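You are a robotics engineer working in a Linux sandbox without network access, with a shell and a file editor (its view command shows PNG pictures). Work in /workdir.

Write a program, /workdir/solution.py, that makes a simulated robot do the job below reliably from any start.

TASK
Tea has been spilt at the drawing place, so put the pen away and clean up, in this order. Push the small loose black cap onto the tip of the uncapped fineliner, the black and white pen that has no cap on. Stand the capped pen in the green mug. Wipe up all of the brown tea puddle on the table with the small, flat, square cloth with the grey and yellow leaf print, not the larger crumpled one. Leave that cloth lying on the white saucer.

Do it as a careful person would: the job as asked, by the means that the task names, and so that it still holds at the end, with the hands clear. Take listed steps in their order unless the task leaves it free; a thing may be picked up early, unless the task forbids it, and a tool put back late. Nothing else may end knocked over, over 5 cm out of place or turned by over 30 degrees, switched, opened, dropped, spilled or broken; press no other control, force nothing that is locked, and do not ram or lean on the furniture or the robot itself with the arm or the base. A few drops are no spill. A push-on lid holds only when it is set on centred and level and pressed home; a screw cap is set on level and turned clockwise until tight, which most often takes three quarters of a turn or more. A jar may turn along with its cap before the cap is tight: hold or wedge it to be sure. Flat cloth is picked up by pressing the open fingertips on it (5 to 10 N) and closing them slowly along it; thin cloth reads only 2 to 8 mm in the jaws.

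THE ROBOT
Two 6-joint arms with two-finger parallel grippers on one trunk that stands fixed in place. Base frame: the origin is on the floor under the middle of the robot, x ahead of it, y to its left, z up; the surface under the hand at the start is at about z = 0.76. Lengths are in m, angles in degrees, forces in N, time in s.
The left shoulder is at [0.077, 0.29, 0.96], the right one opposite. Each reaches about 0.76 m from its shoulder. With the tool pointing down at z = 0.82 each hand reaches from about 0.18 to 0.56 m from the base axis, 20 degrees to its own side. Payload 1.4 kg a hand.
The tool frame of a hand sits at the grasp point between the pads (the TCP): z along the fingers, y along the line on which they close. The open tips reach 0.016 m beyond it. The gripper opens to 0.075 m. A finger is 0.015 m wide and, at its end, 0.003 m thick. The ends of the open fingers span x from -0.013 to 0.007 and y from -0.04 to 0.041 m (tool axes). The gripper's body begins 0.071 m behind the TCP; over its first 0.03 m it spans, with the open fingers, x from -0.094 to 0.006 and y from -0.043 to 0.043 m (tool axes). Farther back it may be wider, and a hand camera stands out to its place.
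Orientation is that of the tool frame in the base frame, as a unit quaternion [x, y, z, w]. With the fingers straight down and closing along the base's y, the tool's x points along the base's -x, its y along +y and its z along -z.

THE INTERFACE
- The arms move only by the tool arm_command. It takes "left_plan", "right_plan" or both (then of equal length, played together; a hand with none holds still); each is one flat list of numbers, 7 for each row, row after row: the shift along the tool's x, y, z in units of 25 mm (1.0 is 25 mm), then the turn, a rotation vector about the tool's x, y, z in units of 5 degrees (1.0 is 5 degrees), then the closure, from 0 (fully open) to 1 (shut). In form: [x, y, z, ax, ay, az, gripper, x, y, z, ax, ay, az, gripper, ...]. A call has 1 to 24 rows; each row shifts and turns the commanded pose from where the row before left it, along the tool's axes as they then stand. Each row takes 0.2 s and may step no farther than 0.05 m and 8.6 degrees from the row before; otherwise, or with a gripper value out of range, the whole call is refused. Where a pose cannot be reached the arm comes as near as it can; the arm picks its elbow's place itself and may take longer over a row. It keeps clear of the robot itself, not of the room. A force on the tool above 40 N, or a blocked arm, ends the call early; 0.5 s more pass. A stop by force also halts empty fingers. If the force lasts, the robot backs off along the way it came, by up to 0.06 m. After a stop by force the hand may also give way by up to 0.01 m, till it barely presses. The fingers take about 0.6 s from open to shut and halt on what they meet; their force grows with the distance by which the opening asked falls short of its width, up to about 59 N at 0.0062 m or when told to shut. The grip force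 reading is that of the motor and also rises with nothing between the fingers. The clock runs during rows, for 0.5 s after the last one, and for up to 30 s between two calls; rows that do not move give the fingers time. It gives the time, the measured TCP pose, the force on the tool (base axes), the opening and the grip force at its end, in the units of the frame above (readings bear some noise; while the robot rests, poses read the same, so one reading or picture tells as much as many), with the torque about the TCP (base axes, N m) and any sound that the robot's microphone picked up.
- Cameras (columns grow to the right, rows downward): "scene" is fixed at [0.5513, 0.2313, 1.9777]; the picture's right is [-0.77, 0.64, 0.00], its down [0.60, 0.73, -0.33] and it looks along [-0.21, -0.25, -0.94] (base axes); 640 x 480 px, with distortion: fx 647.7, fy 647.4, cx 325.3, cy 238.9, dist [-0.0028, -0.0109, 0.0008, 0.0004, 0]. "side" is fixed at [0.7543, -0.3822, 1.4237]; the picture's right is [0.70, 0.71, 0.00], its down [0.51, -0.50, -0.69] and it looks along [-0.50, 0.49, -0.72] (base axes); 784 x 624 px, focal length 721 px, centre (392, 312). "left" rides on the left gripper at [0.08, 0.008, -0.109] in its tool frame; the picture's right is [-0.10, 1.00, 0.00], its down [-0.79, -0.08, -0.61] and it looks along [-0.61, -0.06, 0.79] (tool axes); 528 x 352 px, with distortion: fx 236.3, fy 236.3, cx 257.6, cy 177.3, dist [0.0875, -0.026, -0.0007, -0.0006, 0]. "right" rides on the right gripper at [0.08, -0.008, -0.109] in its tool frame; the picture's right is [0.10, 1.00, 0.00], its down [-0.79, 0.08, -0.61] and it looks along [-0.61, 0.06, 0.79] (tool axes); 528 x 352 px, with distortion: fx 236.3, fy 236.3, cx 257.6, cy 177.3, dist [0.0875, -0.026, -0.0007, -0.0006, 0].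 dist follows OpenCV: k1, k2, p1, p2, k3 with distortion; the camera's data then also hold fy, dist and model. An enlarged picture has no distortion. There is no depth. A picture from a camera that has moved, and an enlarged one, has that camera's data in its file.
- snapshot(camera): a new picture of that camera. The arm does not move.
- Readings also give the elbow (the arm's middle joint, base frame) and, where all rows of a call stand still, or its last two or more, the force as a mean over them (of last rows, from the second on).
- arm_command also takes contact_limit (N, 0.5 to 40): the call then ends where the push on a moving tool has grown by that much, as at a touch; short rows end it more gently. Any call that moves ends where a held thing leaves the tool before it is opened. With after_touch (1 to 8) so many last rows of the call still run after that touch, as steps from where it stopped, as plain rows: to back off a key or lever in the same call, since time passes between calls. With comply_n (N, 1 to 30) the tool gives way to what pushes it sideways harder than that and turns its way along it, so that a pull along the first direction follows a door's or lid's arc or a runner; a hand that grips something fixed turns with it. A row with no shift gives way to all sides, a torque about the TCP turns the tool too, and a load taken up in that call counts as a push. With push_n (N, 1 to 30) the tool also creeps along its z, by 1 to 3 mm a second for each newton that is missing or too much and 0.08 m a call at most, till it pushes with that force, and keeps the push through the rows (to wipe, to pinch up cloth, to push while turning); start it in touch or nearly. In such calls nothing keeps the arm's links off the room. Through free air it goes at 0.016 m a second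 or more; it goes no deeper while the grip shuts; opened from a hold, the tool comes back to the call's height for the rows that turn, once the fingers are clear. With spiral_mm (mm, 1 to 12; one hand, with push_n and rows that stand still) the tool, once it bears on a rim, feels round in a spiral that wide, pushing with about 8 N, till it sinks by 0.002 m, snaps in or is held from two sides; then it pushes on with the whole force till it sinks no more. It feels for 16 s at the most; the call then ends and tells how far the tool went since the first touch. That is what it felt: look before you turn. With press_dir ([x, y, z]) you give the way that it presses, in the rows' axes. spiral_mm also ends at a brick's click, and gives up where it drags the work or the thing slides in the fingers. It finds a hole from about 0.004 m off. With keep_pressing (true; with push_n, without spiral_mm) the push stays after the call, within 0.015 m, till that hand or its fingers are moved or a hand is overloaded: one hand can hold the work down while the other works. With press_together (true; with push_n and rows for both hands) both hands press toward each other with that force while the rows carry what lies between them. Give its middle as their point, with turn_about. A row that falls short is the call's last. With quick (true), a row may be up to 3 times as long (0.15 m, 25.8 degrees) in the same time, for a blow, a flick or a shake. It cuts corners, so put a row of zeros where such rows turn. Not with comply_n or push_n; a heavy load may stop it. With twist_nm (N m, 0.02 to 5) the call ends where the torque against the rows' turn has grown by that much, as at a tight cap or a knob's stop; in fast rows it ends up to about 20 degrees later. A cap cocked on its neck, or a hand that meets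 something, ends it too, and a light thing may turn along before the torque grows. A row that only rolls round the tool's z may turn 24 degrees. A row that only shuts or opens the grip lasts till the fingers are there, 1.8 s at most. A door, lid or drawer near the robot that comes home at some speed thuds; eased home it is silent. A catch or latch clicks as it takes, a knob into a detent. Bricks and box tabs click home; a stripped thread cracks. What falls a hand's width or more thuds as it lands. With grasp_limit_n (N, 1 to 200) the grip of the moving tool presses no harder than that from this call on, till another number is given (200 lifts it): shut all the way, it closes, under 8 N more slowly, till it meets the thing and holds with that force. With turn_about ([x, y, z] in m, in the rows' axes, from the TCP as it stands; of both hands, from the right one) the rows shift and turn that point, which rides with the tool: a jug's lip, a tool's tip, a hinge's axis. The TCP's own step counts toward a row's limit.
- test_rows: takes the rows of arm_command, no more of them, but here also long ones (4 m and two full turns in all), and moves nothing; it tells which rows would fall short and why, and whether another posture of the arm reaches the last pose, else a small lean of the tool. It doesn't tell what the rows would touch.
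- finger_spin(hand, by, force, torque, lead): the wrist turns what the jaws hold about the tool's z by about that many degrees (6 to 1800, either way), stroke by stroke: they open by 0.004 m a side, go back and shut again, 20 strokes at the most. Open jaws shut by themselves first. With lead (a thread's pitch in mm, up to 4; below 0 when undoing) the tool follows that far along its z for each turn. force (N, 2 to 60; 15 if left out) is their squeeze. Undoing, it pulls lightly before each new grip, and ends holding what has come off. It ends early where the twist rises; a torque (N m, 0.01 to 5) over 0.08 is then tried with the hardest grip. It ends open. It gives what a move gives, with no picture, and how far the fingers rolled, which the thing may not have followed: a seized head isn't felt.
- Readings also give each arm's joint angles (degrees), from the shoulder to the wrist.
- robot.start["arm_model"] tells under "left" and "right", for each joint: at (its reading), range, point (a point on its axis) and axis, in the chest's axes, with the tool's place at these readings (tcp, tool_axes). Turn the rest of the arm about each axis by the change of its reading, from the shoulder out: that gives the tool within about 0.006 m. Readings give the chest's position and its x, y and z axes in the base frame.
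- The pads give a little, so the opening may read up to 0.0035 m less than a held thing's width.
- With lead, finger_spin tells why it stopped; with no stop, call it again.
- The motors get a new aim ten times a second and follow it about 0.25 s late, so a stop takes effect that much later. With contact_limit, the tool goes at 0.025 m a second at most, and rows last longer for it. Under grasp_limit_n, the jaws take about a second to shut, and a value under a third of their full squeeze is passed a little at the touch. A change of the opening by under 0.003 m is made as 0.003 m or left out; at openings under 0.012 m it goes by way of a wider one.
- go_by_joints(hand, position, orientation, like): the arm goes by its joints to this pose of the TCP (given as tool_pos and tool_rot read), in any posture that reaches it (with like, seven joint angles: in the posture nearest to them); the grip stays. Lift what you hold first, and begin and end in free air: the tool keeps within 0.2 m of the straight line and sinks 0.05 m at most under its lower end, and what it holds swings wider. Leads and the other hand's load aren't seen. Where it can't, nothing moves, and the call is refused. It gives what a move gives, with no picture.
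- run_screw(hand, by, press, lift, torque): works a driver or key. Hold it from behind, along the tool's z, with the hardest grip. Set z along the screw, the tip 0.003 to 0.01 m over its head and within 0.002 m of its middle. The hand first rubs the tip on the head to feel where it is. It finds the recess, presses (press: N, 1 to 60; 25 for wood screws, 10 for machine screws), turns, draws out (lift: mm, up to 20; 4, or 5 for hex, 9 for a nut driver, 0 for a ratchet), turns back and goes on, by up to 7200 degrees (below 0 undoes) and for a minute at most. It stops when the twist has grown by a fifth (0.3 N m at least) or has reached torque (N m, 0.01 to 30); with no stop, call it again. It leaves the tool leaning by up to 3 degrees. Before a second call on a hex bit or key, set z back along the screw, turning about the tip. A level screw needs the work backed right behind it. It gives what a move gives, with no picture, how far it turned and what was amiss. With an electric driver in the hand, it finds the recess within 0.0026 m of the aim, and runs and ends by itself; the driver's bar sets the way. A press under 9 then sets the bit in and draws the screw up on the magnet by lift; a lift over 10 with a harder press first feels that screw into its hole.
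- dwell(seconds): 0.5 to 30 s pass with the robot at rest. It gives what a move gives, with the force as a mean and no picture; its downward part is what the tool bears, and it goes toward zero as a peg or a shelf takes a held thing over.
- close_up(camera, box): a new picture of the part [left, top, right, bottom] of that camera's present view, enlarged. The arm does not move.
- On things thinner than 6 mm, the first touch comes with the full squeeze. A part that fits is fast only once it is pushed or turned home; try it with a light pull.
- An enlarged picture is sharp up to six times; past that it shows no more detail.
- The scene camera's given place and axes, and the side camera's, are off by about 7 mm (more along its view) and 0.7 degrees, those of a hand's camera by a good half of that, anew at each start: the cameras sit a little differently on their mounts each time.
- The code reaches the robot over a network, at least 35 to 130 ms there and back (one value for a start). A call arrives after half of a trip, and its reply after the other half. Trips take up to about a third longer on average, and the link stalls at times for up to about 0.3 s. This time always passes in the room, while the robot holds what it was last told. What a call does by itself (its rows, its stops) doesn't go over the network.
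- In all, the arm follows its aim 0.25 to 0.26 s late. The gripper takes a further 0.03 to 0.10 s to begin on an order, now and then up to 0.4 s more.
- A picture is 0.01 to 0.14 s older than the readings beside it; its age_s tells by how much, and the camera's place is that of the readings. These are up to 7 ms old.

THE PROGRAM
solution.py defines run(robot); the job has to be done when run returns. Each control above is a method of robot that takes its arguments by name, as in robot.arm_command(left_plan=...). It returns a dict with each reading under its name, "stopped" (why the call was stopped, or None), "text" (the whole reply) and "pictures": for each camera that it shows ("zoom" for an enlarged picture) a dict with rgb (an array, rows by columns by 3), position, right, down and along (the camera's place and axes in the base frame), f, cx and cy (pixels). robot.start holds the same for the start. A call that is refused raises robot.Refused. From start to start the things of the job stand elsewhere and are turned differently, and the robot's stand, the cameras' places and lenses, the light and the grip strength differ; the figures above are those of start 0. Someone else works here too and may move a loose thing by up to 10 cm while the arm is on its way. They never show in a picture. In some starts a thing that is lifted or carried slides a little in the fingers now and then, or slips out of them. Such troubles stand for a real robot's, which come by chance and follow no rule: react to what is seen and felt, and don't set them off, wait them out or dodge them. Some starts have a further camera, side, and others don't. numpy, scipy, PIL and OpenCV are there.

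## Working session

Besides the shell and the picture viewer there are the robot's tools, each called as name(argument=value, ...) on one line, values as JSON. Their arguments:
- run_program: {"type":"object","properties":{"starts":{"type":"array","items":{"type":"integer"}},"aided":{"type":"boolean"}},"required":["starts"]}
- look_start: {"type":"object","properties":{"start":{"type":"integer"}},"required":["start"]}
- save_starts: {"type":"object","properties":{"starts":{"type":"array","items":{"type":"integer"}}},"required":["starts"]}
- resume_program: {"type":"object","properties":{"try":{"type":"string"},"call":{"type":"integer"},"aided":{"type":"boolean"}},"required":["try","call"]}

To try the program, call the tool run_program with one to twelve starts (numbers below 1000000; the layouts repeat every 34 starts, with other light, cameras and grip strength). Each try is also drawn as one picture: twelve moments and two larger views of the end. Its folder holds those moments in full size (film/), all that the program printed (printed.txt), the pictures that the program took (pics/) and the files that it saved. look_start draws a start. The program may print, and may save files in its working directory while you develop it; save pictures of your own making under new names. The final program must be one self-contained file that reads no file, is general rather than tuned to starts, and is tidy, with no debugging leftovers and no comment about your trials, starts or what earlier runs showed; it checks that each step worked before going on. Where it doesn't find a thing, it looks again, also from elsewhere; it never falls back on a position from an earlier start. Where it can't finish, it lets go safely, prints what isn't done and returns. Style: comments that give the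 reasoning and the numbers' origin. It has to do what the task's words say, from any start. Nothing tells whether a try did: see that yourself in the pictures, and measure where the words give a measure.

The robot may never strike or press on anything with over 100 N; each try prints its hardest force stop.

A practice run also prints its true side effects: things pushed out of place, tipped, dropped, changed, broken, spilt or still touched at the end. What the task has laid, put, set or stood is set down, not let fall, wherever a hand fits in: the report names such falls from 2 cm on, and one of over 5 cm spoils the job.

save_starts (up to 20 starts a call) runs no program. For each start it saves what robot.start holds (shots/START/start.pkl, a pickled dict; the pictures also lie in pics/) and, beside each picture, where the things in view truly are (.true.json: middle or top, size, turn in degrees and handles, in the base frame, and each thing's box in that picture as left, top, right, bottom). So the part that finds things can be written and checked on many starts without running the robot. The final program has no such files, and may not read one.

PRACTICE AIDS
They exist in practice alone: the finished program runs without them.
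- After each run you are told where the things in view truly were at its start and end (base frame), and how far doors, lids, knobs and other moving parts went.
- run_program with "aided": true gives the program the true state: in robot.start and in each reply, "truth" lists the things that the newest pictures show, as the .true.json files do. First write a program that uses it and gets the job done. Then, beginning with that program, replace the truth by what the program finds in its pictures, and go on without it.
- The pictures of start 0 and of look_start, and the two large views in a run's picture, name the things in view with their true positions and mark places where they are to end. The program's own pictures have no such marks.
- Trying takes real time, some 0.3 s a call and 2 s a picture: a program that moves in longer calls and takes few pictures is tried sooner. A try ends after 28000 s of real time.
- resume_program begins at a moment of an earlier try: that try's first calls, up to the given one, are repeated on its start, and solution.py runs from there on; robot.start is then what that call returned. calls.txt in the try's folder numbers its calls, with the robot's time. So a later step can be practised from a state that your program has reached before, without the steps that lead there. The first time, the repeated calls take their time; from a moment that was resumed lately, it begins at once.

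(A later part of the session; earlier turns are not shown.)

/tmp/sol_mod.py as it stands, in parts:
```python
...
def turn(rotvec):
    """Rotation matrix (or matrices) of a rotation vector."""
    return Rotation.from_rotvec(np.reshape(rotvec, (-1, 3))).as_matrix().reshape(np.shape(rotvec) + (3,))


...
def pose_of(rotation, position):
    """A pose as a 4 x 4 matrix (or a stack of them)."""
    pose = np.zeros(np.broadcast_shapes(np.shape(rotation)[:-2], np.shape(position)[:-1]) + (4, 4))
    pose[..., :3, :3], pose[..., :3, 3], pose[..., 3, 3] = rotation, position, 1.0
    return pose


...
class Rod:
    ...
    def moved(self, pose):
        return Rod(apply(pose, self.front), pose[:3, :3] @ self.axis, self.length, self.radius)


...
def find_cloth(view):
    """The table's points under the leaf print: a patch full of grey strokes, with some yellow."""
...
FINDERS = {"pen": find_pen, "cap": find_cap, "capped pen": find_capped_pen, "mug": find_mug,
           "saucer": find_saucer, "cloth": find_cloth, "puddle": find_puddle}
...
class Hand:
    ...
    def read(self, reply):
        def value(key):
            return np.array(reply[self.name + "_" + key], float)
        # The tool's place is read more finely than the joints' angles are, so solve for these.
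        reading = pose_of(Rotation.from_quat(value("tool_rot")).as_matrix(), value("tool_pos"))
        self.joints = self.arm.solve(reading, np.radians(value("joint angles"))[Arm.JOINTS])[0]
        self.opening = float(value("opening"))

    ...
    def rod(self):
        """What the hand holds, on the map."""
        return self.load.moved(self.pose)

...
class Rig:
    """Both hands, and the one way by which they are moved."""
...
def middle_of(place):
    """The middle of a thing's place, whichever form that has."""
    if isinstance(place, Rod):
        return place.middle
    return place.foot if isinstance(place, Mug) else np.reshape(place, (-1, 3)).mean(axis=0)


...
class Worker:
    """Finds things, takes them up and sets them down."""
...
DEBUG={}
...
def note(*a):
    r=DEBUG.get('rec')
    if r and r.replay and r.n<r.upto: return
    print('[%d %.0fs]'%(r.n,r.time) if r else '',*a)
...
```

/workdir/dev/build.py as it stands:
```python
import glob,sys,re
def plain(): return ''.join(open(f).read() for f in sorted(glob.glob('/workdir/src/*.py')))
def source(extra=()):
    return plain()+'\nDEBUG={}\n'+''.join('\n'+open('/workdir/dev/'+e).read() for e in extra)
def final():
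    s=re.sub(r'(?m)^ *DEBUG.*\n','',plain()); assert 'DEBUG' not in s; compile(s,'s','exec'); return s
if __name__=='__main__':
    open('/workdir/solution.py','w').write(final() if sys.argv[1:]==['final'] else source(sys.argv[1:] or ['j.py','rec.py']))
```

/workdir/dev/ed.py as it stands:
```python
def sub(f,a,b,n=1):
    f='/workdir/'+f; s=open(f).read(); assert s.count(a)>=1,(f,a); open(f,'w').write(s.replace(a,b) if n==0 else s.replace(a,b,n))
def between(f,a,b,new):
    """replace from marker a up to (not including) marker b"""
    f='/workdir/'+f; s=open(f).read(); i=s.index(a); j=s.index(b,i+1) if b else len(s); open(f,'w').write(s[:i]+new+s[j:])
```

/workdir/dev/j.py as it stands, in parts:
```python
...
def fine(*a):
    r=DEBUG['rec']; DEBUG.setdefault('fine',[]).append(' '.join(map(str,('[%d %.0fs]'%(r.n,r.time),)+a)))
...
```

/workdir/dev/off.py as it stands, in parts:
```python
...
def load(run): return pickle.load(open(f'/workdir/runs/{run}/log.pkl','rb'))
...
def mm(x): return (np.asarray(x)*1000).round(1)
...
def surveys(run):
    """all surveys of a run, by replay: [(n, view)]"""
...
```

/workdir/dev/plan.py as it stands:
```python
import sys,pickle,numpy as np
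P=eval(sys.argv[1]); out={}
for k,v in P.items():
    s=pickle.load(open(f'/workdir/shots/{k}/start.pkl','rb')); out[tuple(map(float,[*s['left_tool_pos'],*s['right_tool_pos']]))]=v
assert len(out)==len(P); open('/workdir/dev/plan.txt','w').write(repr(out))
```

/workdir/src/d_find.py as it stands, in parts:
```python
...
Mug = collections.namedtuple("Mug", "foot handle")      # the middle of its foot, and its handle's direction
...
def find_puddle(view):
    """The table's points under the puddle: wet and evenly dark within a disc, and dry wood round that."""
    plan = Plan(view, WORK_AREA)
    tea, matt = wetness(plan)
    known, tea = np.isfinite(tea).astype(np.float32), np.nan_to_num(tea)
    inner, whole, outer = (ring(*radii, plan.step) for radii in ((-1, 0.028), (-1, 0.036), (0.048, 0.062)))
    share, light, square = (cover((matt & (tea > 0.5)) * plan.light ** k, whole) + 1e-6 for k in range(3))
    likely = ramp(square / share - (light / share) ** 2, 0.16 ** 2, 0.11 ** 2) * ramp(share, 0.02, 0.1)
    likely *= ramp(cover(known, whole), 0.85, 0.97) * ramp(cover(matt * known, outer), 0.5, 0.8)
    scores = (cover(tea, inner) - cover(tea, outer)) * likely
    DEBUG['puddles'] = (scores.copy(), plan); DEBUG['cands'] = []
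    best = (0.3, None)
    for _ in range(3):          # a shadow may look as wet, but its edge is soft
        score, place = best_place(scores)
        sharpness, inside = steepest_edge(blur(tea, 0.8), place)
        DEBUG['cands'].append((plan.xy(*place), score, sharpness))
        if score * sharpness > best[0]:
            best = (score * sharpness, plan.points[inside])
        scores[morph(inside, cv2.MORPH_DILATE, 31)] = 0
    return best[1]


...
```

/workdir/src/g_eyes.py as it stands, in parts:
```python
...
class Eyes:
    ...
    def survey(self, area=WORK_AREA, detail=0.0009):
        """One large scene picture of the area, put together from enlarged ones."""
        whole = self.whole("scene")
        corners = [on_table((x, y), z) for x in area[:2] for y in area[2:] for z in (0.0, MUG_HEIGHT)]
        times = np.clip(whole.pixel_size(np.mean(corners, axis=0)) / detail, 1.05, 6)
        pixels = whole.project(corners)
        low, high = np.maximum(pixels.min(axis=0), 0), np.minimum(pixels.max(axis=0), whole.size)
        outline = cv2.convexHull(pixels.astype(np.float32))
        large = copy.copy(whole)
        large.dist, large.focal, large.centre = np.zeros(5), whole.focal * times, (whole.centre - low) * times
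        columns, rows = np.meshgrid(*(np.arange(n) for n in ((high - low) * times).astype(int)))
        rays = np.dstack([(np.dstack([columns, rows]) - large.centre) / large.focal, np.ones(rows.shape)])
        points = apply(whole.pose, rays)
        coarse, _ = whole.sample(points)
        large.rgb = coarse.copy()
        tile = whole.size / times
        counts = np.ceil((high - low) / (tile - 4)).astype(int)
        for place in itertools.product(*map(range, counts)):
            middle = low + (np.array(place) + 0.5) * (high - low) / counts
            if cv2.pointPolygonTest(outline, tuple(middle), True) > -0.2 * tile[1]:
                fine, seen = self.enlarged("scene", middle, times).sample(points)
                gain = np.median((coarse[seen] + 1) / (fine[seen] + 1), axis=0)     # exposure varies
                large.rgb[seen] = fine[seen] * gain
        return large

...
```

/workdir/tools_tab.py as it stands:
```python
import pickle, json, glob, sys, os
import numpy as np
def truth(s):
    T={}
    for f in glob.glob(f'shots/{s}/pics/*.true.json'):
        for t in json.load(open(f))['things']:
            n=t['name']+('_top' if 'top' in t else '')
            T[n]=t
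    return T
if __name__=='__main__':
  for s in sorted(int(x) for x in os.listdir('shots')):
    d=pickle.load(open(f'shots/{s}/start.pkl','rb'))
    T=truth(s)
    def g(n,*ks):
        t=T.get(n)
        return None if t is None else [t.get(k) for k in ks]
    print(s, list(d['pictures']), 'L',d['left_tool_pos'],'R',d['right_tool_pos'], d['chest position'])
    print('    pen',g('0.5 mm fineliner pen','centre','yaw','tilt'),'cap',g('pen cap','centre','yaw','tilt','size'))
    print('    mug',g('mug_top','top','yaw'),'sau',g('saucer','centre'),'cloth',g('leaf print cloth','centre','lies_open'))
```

View /workdir/v/a.png

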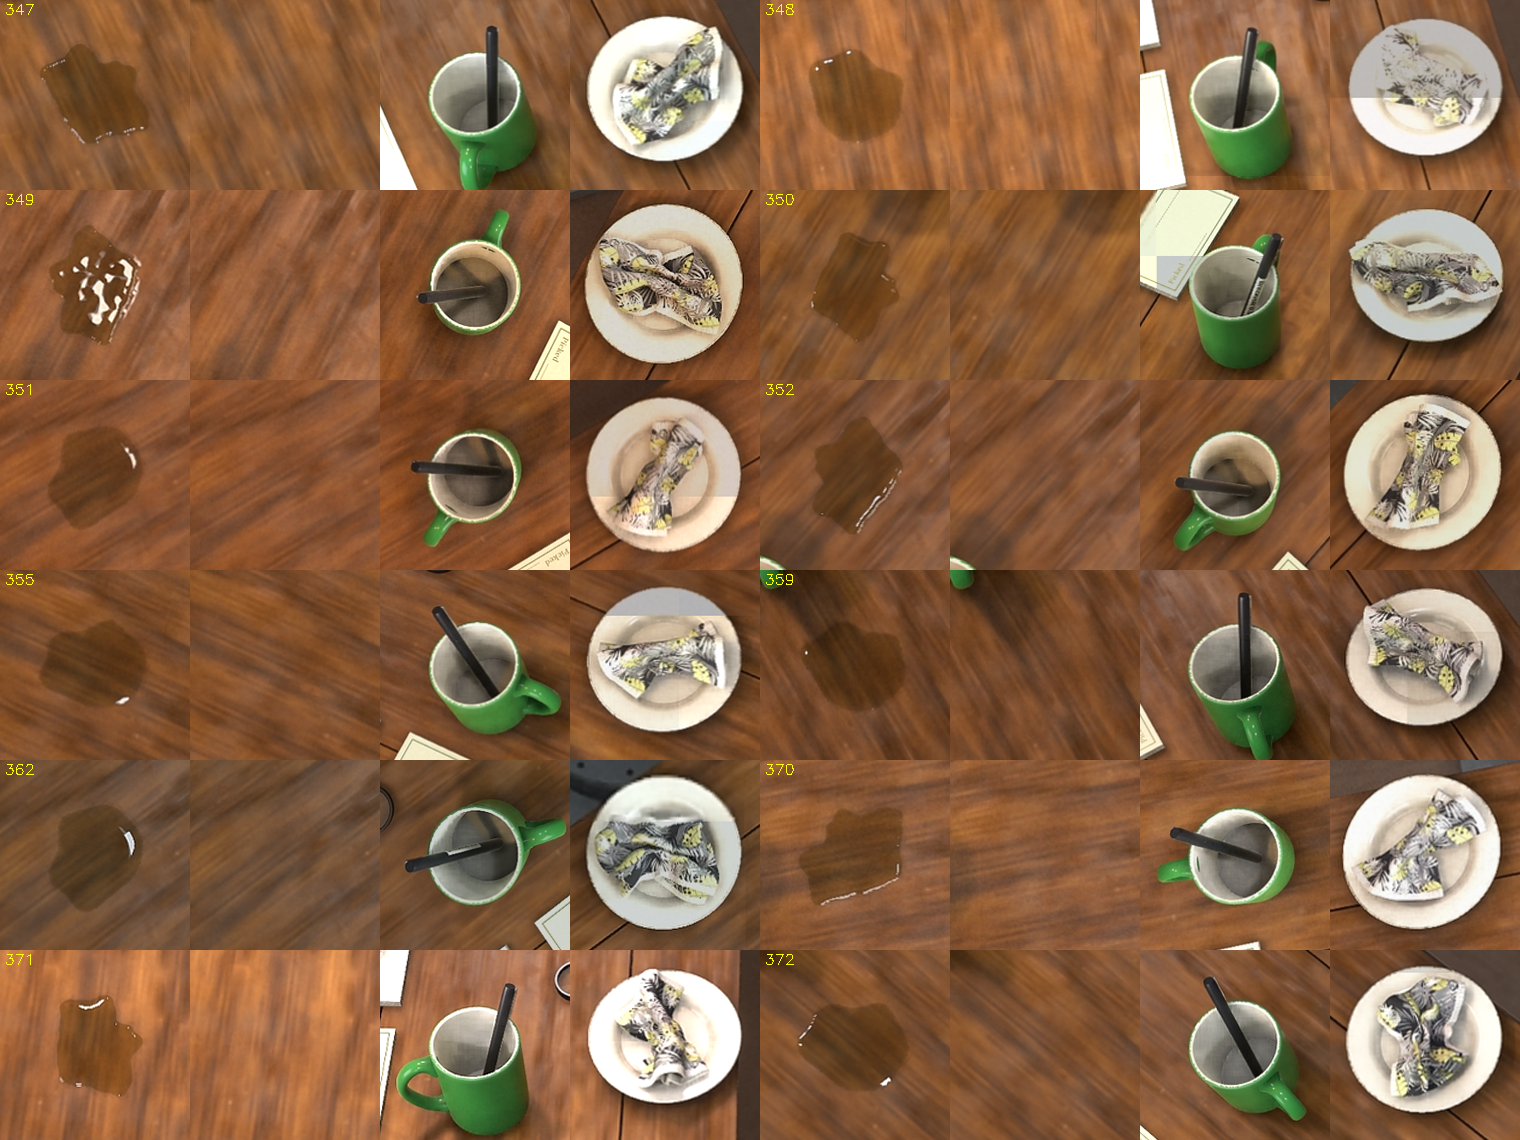

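```bash
cd /workdir && cp -r src bak/src_025 && cat > /tmp/e.py <<'E'
exec(open('/workdir/dev/ed.py').read())
sub('src/g_eyes.py','''                large.rgb[seen] = fine[seen] * gain
''','''                large.rgb[seen] = np.maximum(fine * gain, coarse * (fine > 250))[seen]     # keep whites white
''')
E
python3 /tmp/e.py; rm -f /tmp/survey*_0*.pkl; cat > dev/t36.py <<'E'
# all finders on the first and last surveys
exec(open('/workdir/dev/off.py').read())
for run in sorted(r for r in os.listdir('runs') if r[:3] in sys.argv[1:]):
    S=surveys(run); v=S[0][1]; DEBUG['cloths']=[]; DEBUG['caps']=[]
    P={n:FINDERS[n](v) for n in('pen','cap','mug','saucer','cloth','puddle')}; o=P['pen'].middle
    sc=sorted([c[1] for c in DEBUG['cloths']])[::-1][:2]; caps=sorted([c[0] for c in DEBUG['caps']])[::-1][:2]; pud=sorted([round(float(a*b),2) for _,a,b in DEBUG['cands']])[::-1][:2]
    DEBUG['cloths']=[]; c=find_cloth(S[-1][1])
    print(run[-3:],'cap',mm(P['cap'].middle-o)[:2].round(),caps,'mug %.2f sau %.2f'%(DEBUG['mug'],DEBUG['saucer']),'cloth',mm(middle_of(P['cloth'])-o)[:2].round(),sc,'pud',mm(middle_of(P['puddle'])-o)[:2].round(),pud,'end',None if c is None else mm(middle_of(c)-P['saucer'])[:2].round(),sorted([c[1] for c in DEBUG['cloths']])[::-1][:2])
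E
python3 dev/t36.py 023 025 2>&1 | tr -s ' '; python3 -c "
import sys; sys.path.insert(0,'dev'); import build
s=build.final().split('\n'); print(len(s), sum(len(l)>120 for l in s), sum(len(l)>110 for l in s))"
```

```text
319 cap [-77. -84.] [0.55, -0.29] mug 0.58 sau 0.98 cloth [27. 80.] [2947, 115] pud [ 64. -136.] [0.9, 0.15] end [2. 2.] [2097, 124]
320 cap [-76. -84.] [0.5, -0.06] mug 0.84 sau 0.97 cloth [24. 78.] [2860, 113] pud [ 64. -135.] [0.86, 0.09] end [ 9. -1.] [1718, 101]
322 cap [-77. -81.] [0.37, -0.1] mug 0.93 sau 0.98 cloth [26. 78.] [2634] pud [ 59. -136.] [0.79, 0.08] end [-1. -2.] [2069]
323 cap [-76. -83.] [0.45, 0.0] mug 0.90 sau 0.99 cloth [27. 80.] [2391] pud [ 62. -136.] [0.69, 0.21] end [-1. -0.] [1802]
324 cap [-76. -84.] [0.65, -0.39] mug 0.64 sau 1.00 cloth [25. 79.] [2313, 0] pud [ 62. -136.] [0.83, 0.12] end [7. 3.] [1530, 0]
326 cap [-77. -84.] [0.39, -0.17] mug 0.81 sau 0.97 cloth [26. 80.] [2663] pud [ 63. -135.] [1.05, 0.16] end [-11. 7.] [1910, 0]
327 cap [-78. -82.] [0.61, -0.08] mug 0.75 sau 0.99 cloth [26. 77.] [2719, 165] pud [ 61. -134.] [0.82, 0.13] end [6. 2.] [1593, 271]
329 cap [-77. -83.] [0.5, -0.15] mug 0.71 sau 1.00 cloth [25. 79.] [2404] pud [ 62. -134.] [0.84, 0.14] end [ 2. -0.] [1161, 185]
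330 cap [-76. -84.] [0.51, -0.0] mug 0.90 sau 0.98 cloth [26. 79.] [2891] pud [ 62. -133.] [0.91, 0.15] end [-3. 0.] [1288]
331 cap [-78. -83.] [0.55, -0.09] mug 0.59 sau 0.98 cloth [29. 80.] [2131] pud [ 62. -136.] [0.88, 0.12] end [-6. -2.] [1925, 33]
332 cap [-76. -86.] [0.39, -0.38] mug 0.56 sau 0.99 cloth [26. 79.] [3068, 0] pud [ 65. -135.] [0.99, 0.03] end [5. 0.] [1923]
333 cap [-78. -83.] [0.56, -0.17] mug 0.74 sau 0.99 cloth [26. 78.] [2933, 109] pud [ 61. -134.] [0.91, 0.06] end [ 4. -1.] [1625, 161]
347 cap [-75. -85.] [0.6, -0.25] mug 0.84 sau 0.98 cloth [26. 80.] [2617] pud [ 65. -135.] [1.07, 0.32] end [-3. -2.] [1873, 0]
348 cap [-77. -81.] [0.6] mug 0.89 sau 0.96 cloth [28. 80.] [2173, 178] pud [ 60. -137.] [1.05, 0.38] end [-5. 0.] [1521, 138]
349 cap [-76. -86.] [0.59] mug 0.51 sau 1.00 cloth [25. 80.] [2813, 231] pud [ 66. -134.] [1.02, 0.13] end [-2. -2.] [1623, 159]
350 cap [-77. -83.] [0.48, -0.07] mug 0.75 sau 0.96 cloth [26. 79.] [2935] pud [ 62. -133.] [0.69, 0.05] end [ 2. -4.] [2082, 0]
351 cap [-77. -83.] [0.44, 0.04] mug 0.44 sau 1.00 cloth [26. 79.] [2355, 95] pud [ 62. -137.] [0.71, 0.14] end [8. 0.] [637, 96]
352 cap [-76. -85.] [0.64, -0.01] mug 0.55 sau 1.00 cloth [25. 79.] [2840, 136] pud [ 64. -134.] [1.07, 0.13] end [1. 1.] [1841, 130]
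355 cap [-75. -84.] [0.47, -0.06] mug 0.87 sau 1.00 cloth [24. 79.] [2578, 124] pud [ 64. -136.] [0.78, 0.15] end [2. 2.] [1721, 112]
359 cap [-76. -85.] [0.66, -0.01] mug 0.83 sau 0.97 cloth [26. 79.] [3041, 124] pud [ 64. -138.] [0.92, 0.18] end [-3. -6.] [1887, 186]
362 cap [-75. -85.] [0.52, -0.17] mug 0.77 sau 0.99 cloth [25. 79.] [3320, 304] pud [ 65. -137.] [0.8, 0.11] end [-0. -3.] [2558, 315]
370 cap [-77. -84.] [0.39, -0.11] mug 0.81 sau 1.00 cloth [26. 79.] [3179] pud [ 63. -135.] [0.96, 0.18] end [2. 1.] [1986, 112]
371 cap [-76. -83.] [0.52, 0.09] mug 0.94 sau 1.00 cloth [26. 79.] [3255] pud [ 63. -134.] [1.09, 0.26] end [ 5. -3.] [1881]
372 cap [-76. -84.] [0.46, -0.28] mug 0.85 sau 0.99 cloth [26. 79.] [3505, 141] pud [ 63. -138.] [0.91, 0.18] end [-4. -4.] [2540, 139]
2104 10 49
```

```bash
cd /workdir && cat > /tmp/e.py <<'E'
exec(open('/workdir/dev/ed.py').read())
sub('src/d_find.py','best = (0.3, None)\n    for _ in range(3): ','best = (0.45, None)\n    for _ in range(3): ')
E
python3 /tmp/e.py; cat > dev/inj.py <<'E'
# dev: troubles behind the program's back.  PLAN: start -> [(thing,k) drop at k-th call while held | ('move',thing,dx,dy) | ('slide',thing,k,dx,dz,deg)]
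PLAN=eval(open('/workdir/dev/plan.txt').read())
def _todo(rig):
    me=np.append(rig.robot.start['left_tool_pos'],rig.robot.start['right_tool_pos'])
    return next((v for k,v in PLAN.items() if np.abs(me-k).max()<0.002),())
_play=Rig.play
def _inj_play(rig,paths,*a,**kw):
    st=DEBUG.setdefault('inj',dict(count={},done=set())); todo=_todo(rig)
    for h in rig.hands:
        if h.holds:
            k=st['count'][h.holds]=st['count'].get(h.holds,0)+1
            if (h.holds,k) in todo:
                note('INJECT drop',h.holds,mm(h.rod.middle)); fine('INJECT drop',h.holds)
                rig.robot.arm_command(**{h.name+'_plan':[0,0,0,0,0,0,0.55]*3}); rig.robot.arm_command(**{h.name+'_plan':[0,0,0,0,0,0,1]*3})
            for t in todo:
                if t[:3]==('slide',h.holds,k):
                    note('INJECT',t); fine('INJECT',t); R=turn([0,np.radians(t[5]),0]); c=np.array([0,0,0.008])
                    h.load=h.load.moved(pose_of(R,c-R@c+[t[3],0,t[4]]))
    return _play(rig,paths,*a,**kw)
Rig.play=_inj_play
_look=Worker.look_round
def _inj_look(job):
    _look(job)
    for t in _todo(job.rig):
        if t[0]=='move':
            d=np.array([t[2],t[3],0]); p=job.places[t[1]]; note('INJECT',t)
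            job.places[t[1]]=p.moved(pose_of(np.eye(3),d)) if isinstance(p,Rod) else Mug(p.foot+d,p.handle) if isinstance(p,Mug) else p+d
Worker.look_round=_inj_look
E
python3 - <<'E'
import sys; sys.path.insert(0,'/workdir/dev'); sys.path.insert(0,'/workdir')
import os; os.chdir('/workdir')
from tools_tab import truth
for k in range(208,220):
    T=truth(k); print(k,{n[:3]:[round(x,2) for x in T[n]['centre'][:2]] for n in('0.5 mm fineliner pen','mug','saucer') if n in T})
E
```

```text
208 {'0.5': [0.42, 0.08], 'mug': [0.49, -0.24], 'sau': [0.34, -0.11]}
209 {'0.5': [0.42, 0.08], 'mug': [0.5, -0.24], 'sau': [0.34, -0.22]}
210 {'0.5': [0.42, 0.13], 'mug': [0.49, -0.19], 'sau': [0.33, -0.07]}
211 {'0.5': [0.47, 0.03], 'mug': [0.55, -0.28], 'sau': [0.38, -0.23]}
212 {'0.5': [0.47, 0.13], 'mug': [0.55, -0.2], 'sau': [0.38, -0.11]}
213 {'0.5': [0.47, 0.08], 'mug': [0.54, -0.2], 'sau': [0.37, -0.28]}
214 {'0.5': [0.47, 0.08], 'sau': [0.41, -0.28]}
215 {'0.5': [0.42, 0.03], 'mug': [0.49, -0.32], 'sau': [0.32, -0.2]}
216 {'0.5': [0.37, 0.13], 'mug': [0.45, -0.17], 'sau': [0.3, -0.23]}
217 {'0.5': [0.42, 0.13], 'sau': [0.37, -0.21]}
218 {'0.5': [0.37, 0.13], 'mug': [0.43, -0.18], 'sau': [0.28, -0.08]}
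219 {'0.5': [0.37, 0.13], 'mug': [0.46, -0.21], 'sau': [0.32, -0.13]}
```

```bash
cd /workdir && python3 dev/plan.py "{208:[('move','pen',.02,-.05),('move','saucer',0,-.09)],209:[('move','cap',-.03,.06),('move','mug',0,.08)],210:[('move','cloth',-.10,0),('move','mug',-.02,-.03)],211:[('move','cap',.015,.015),('move','saucer',0,.03),('move','cloth',-.02,-.02)],212:[('move','pen',-.03,.005),('move','mug',0,-.09)],213:[('slide','pen',2,.003,-.003,8),('slide','cap',2,.002,-.003,-8),('slide','capped pen',5,0,-.004,6)],214:[('slide','pen',12,.004,0,-5),('slide','cap',6,0,.003,10)],215:[('cap',2)],216:[('cap',4)],217:[('cap',3)],218:[('capped pen',3)],219:[('pen',10),('cloth',4)]}" && python3 dev/build.py j.py inj.py rec.py
```

```text
(no output)
```

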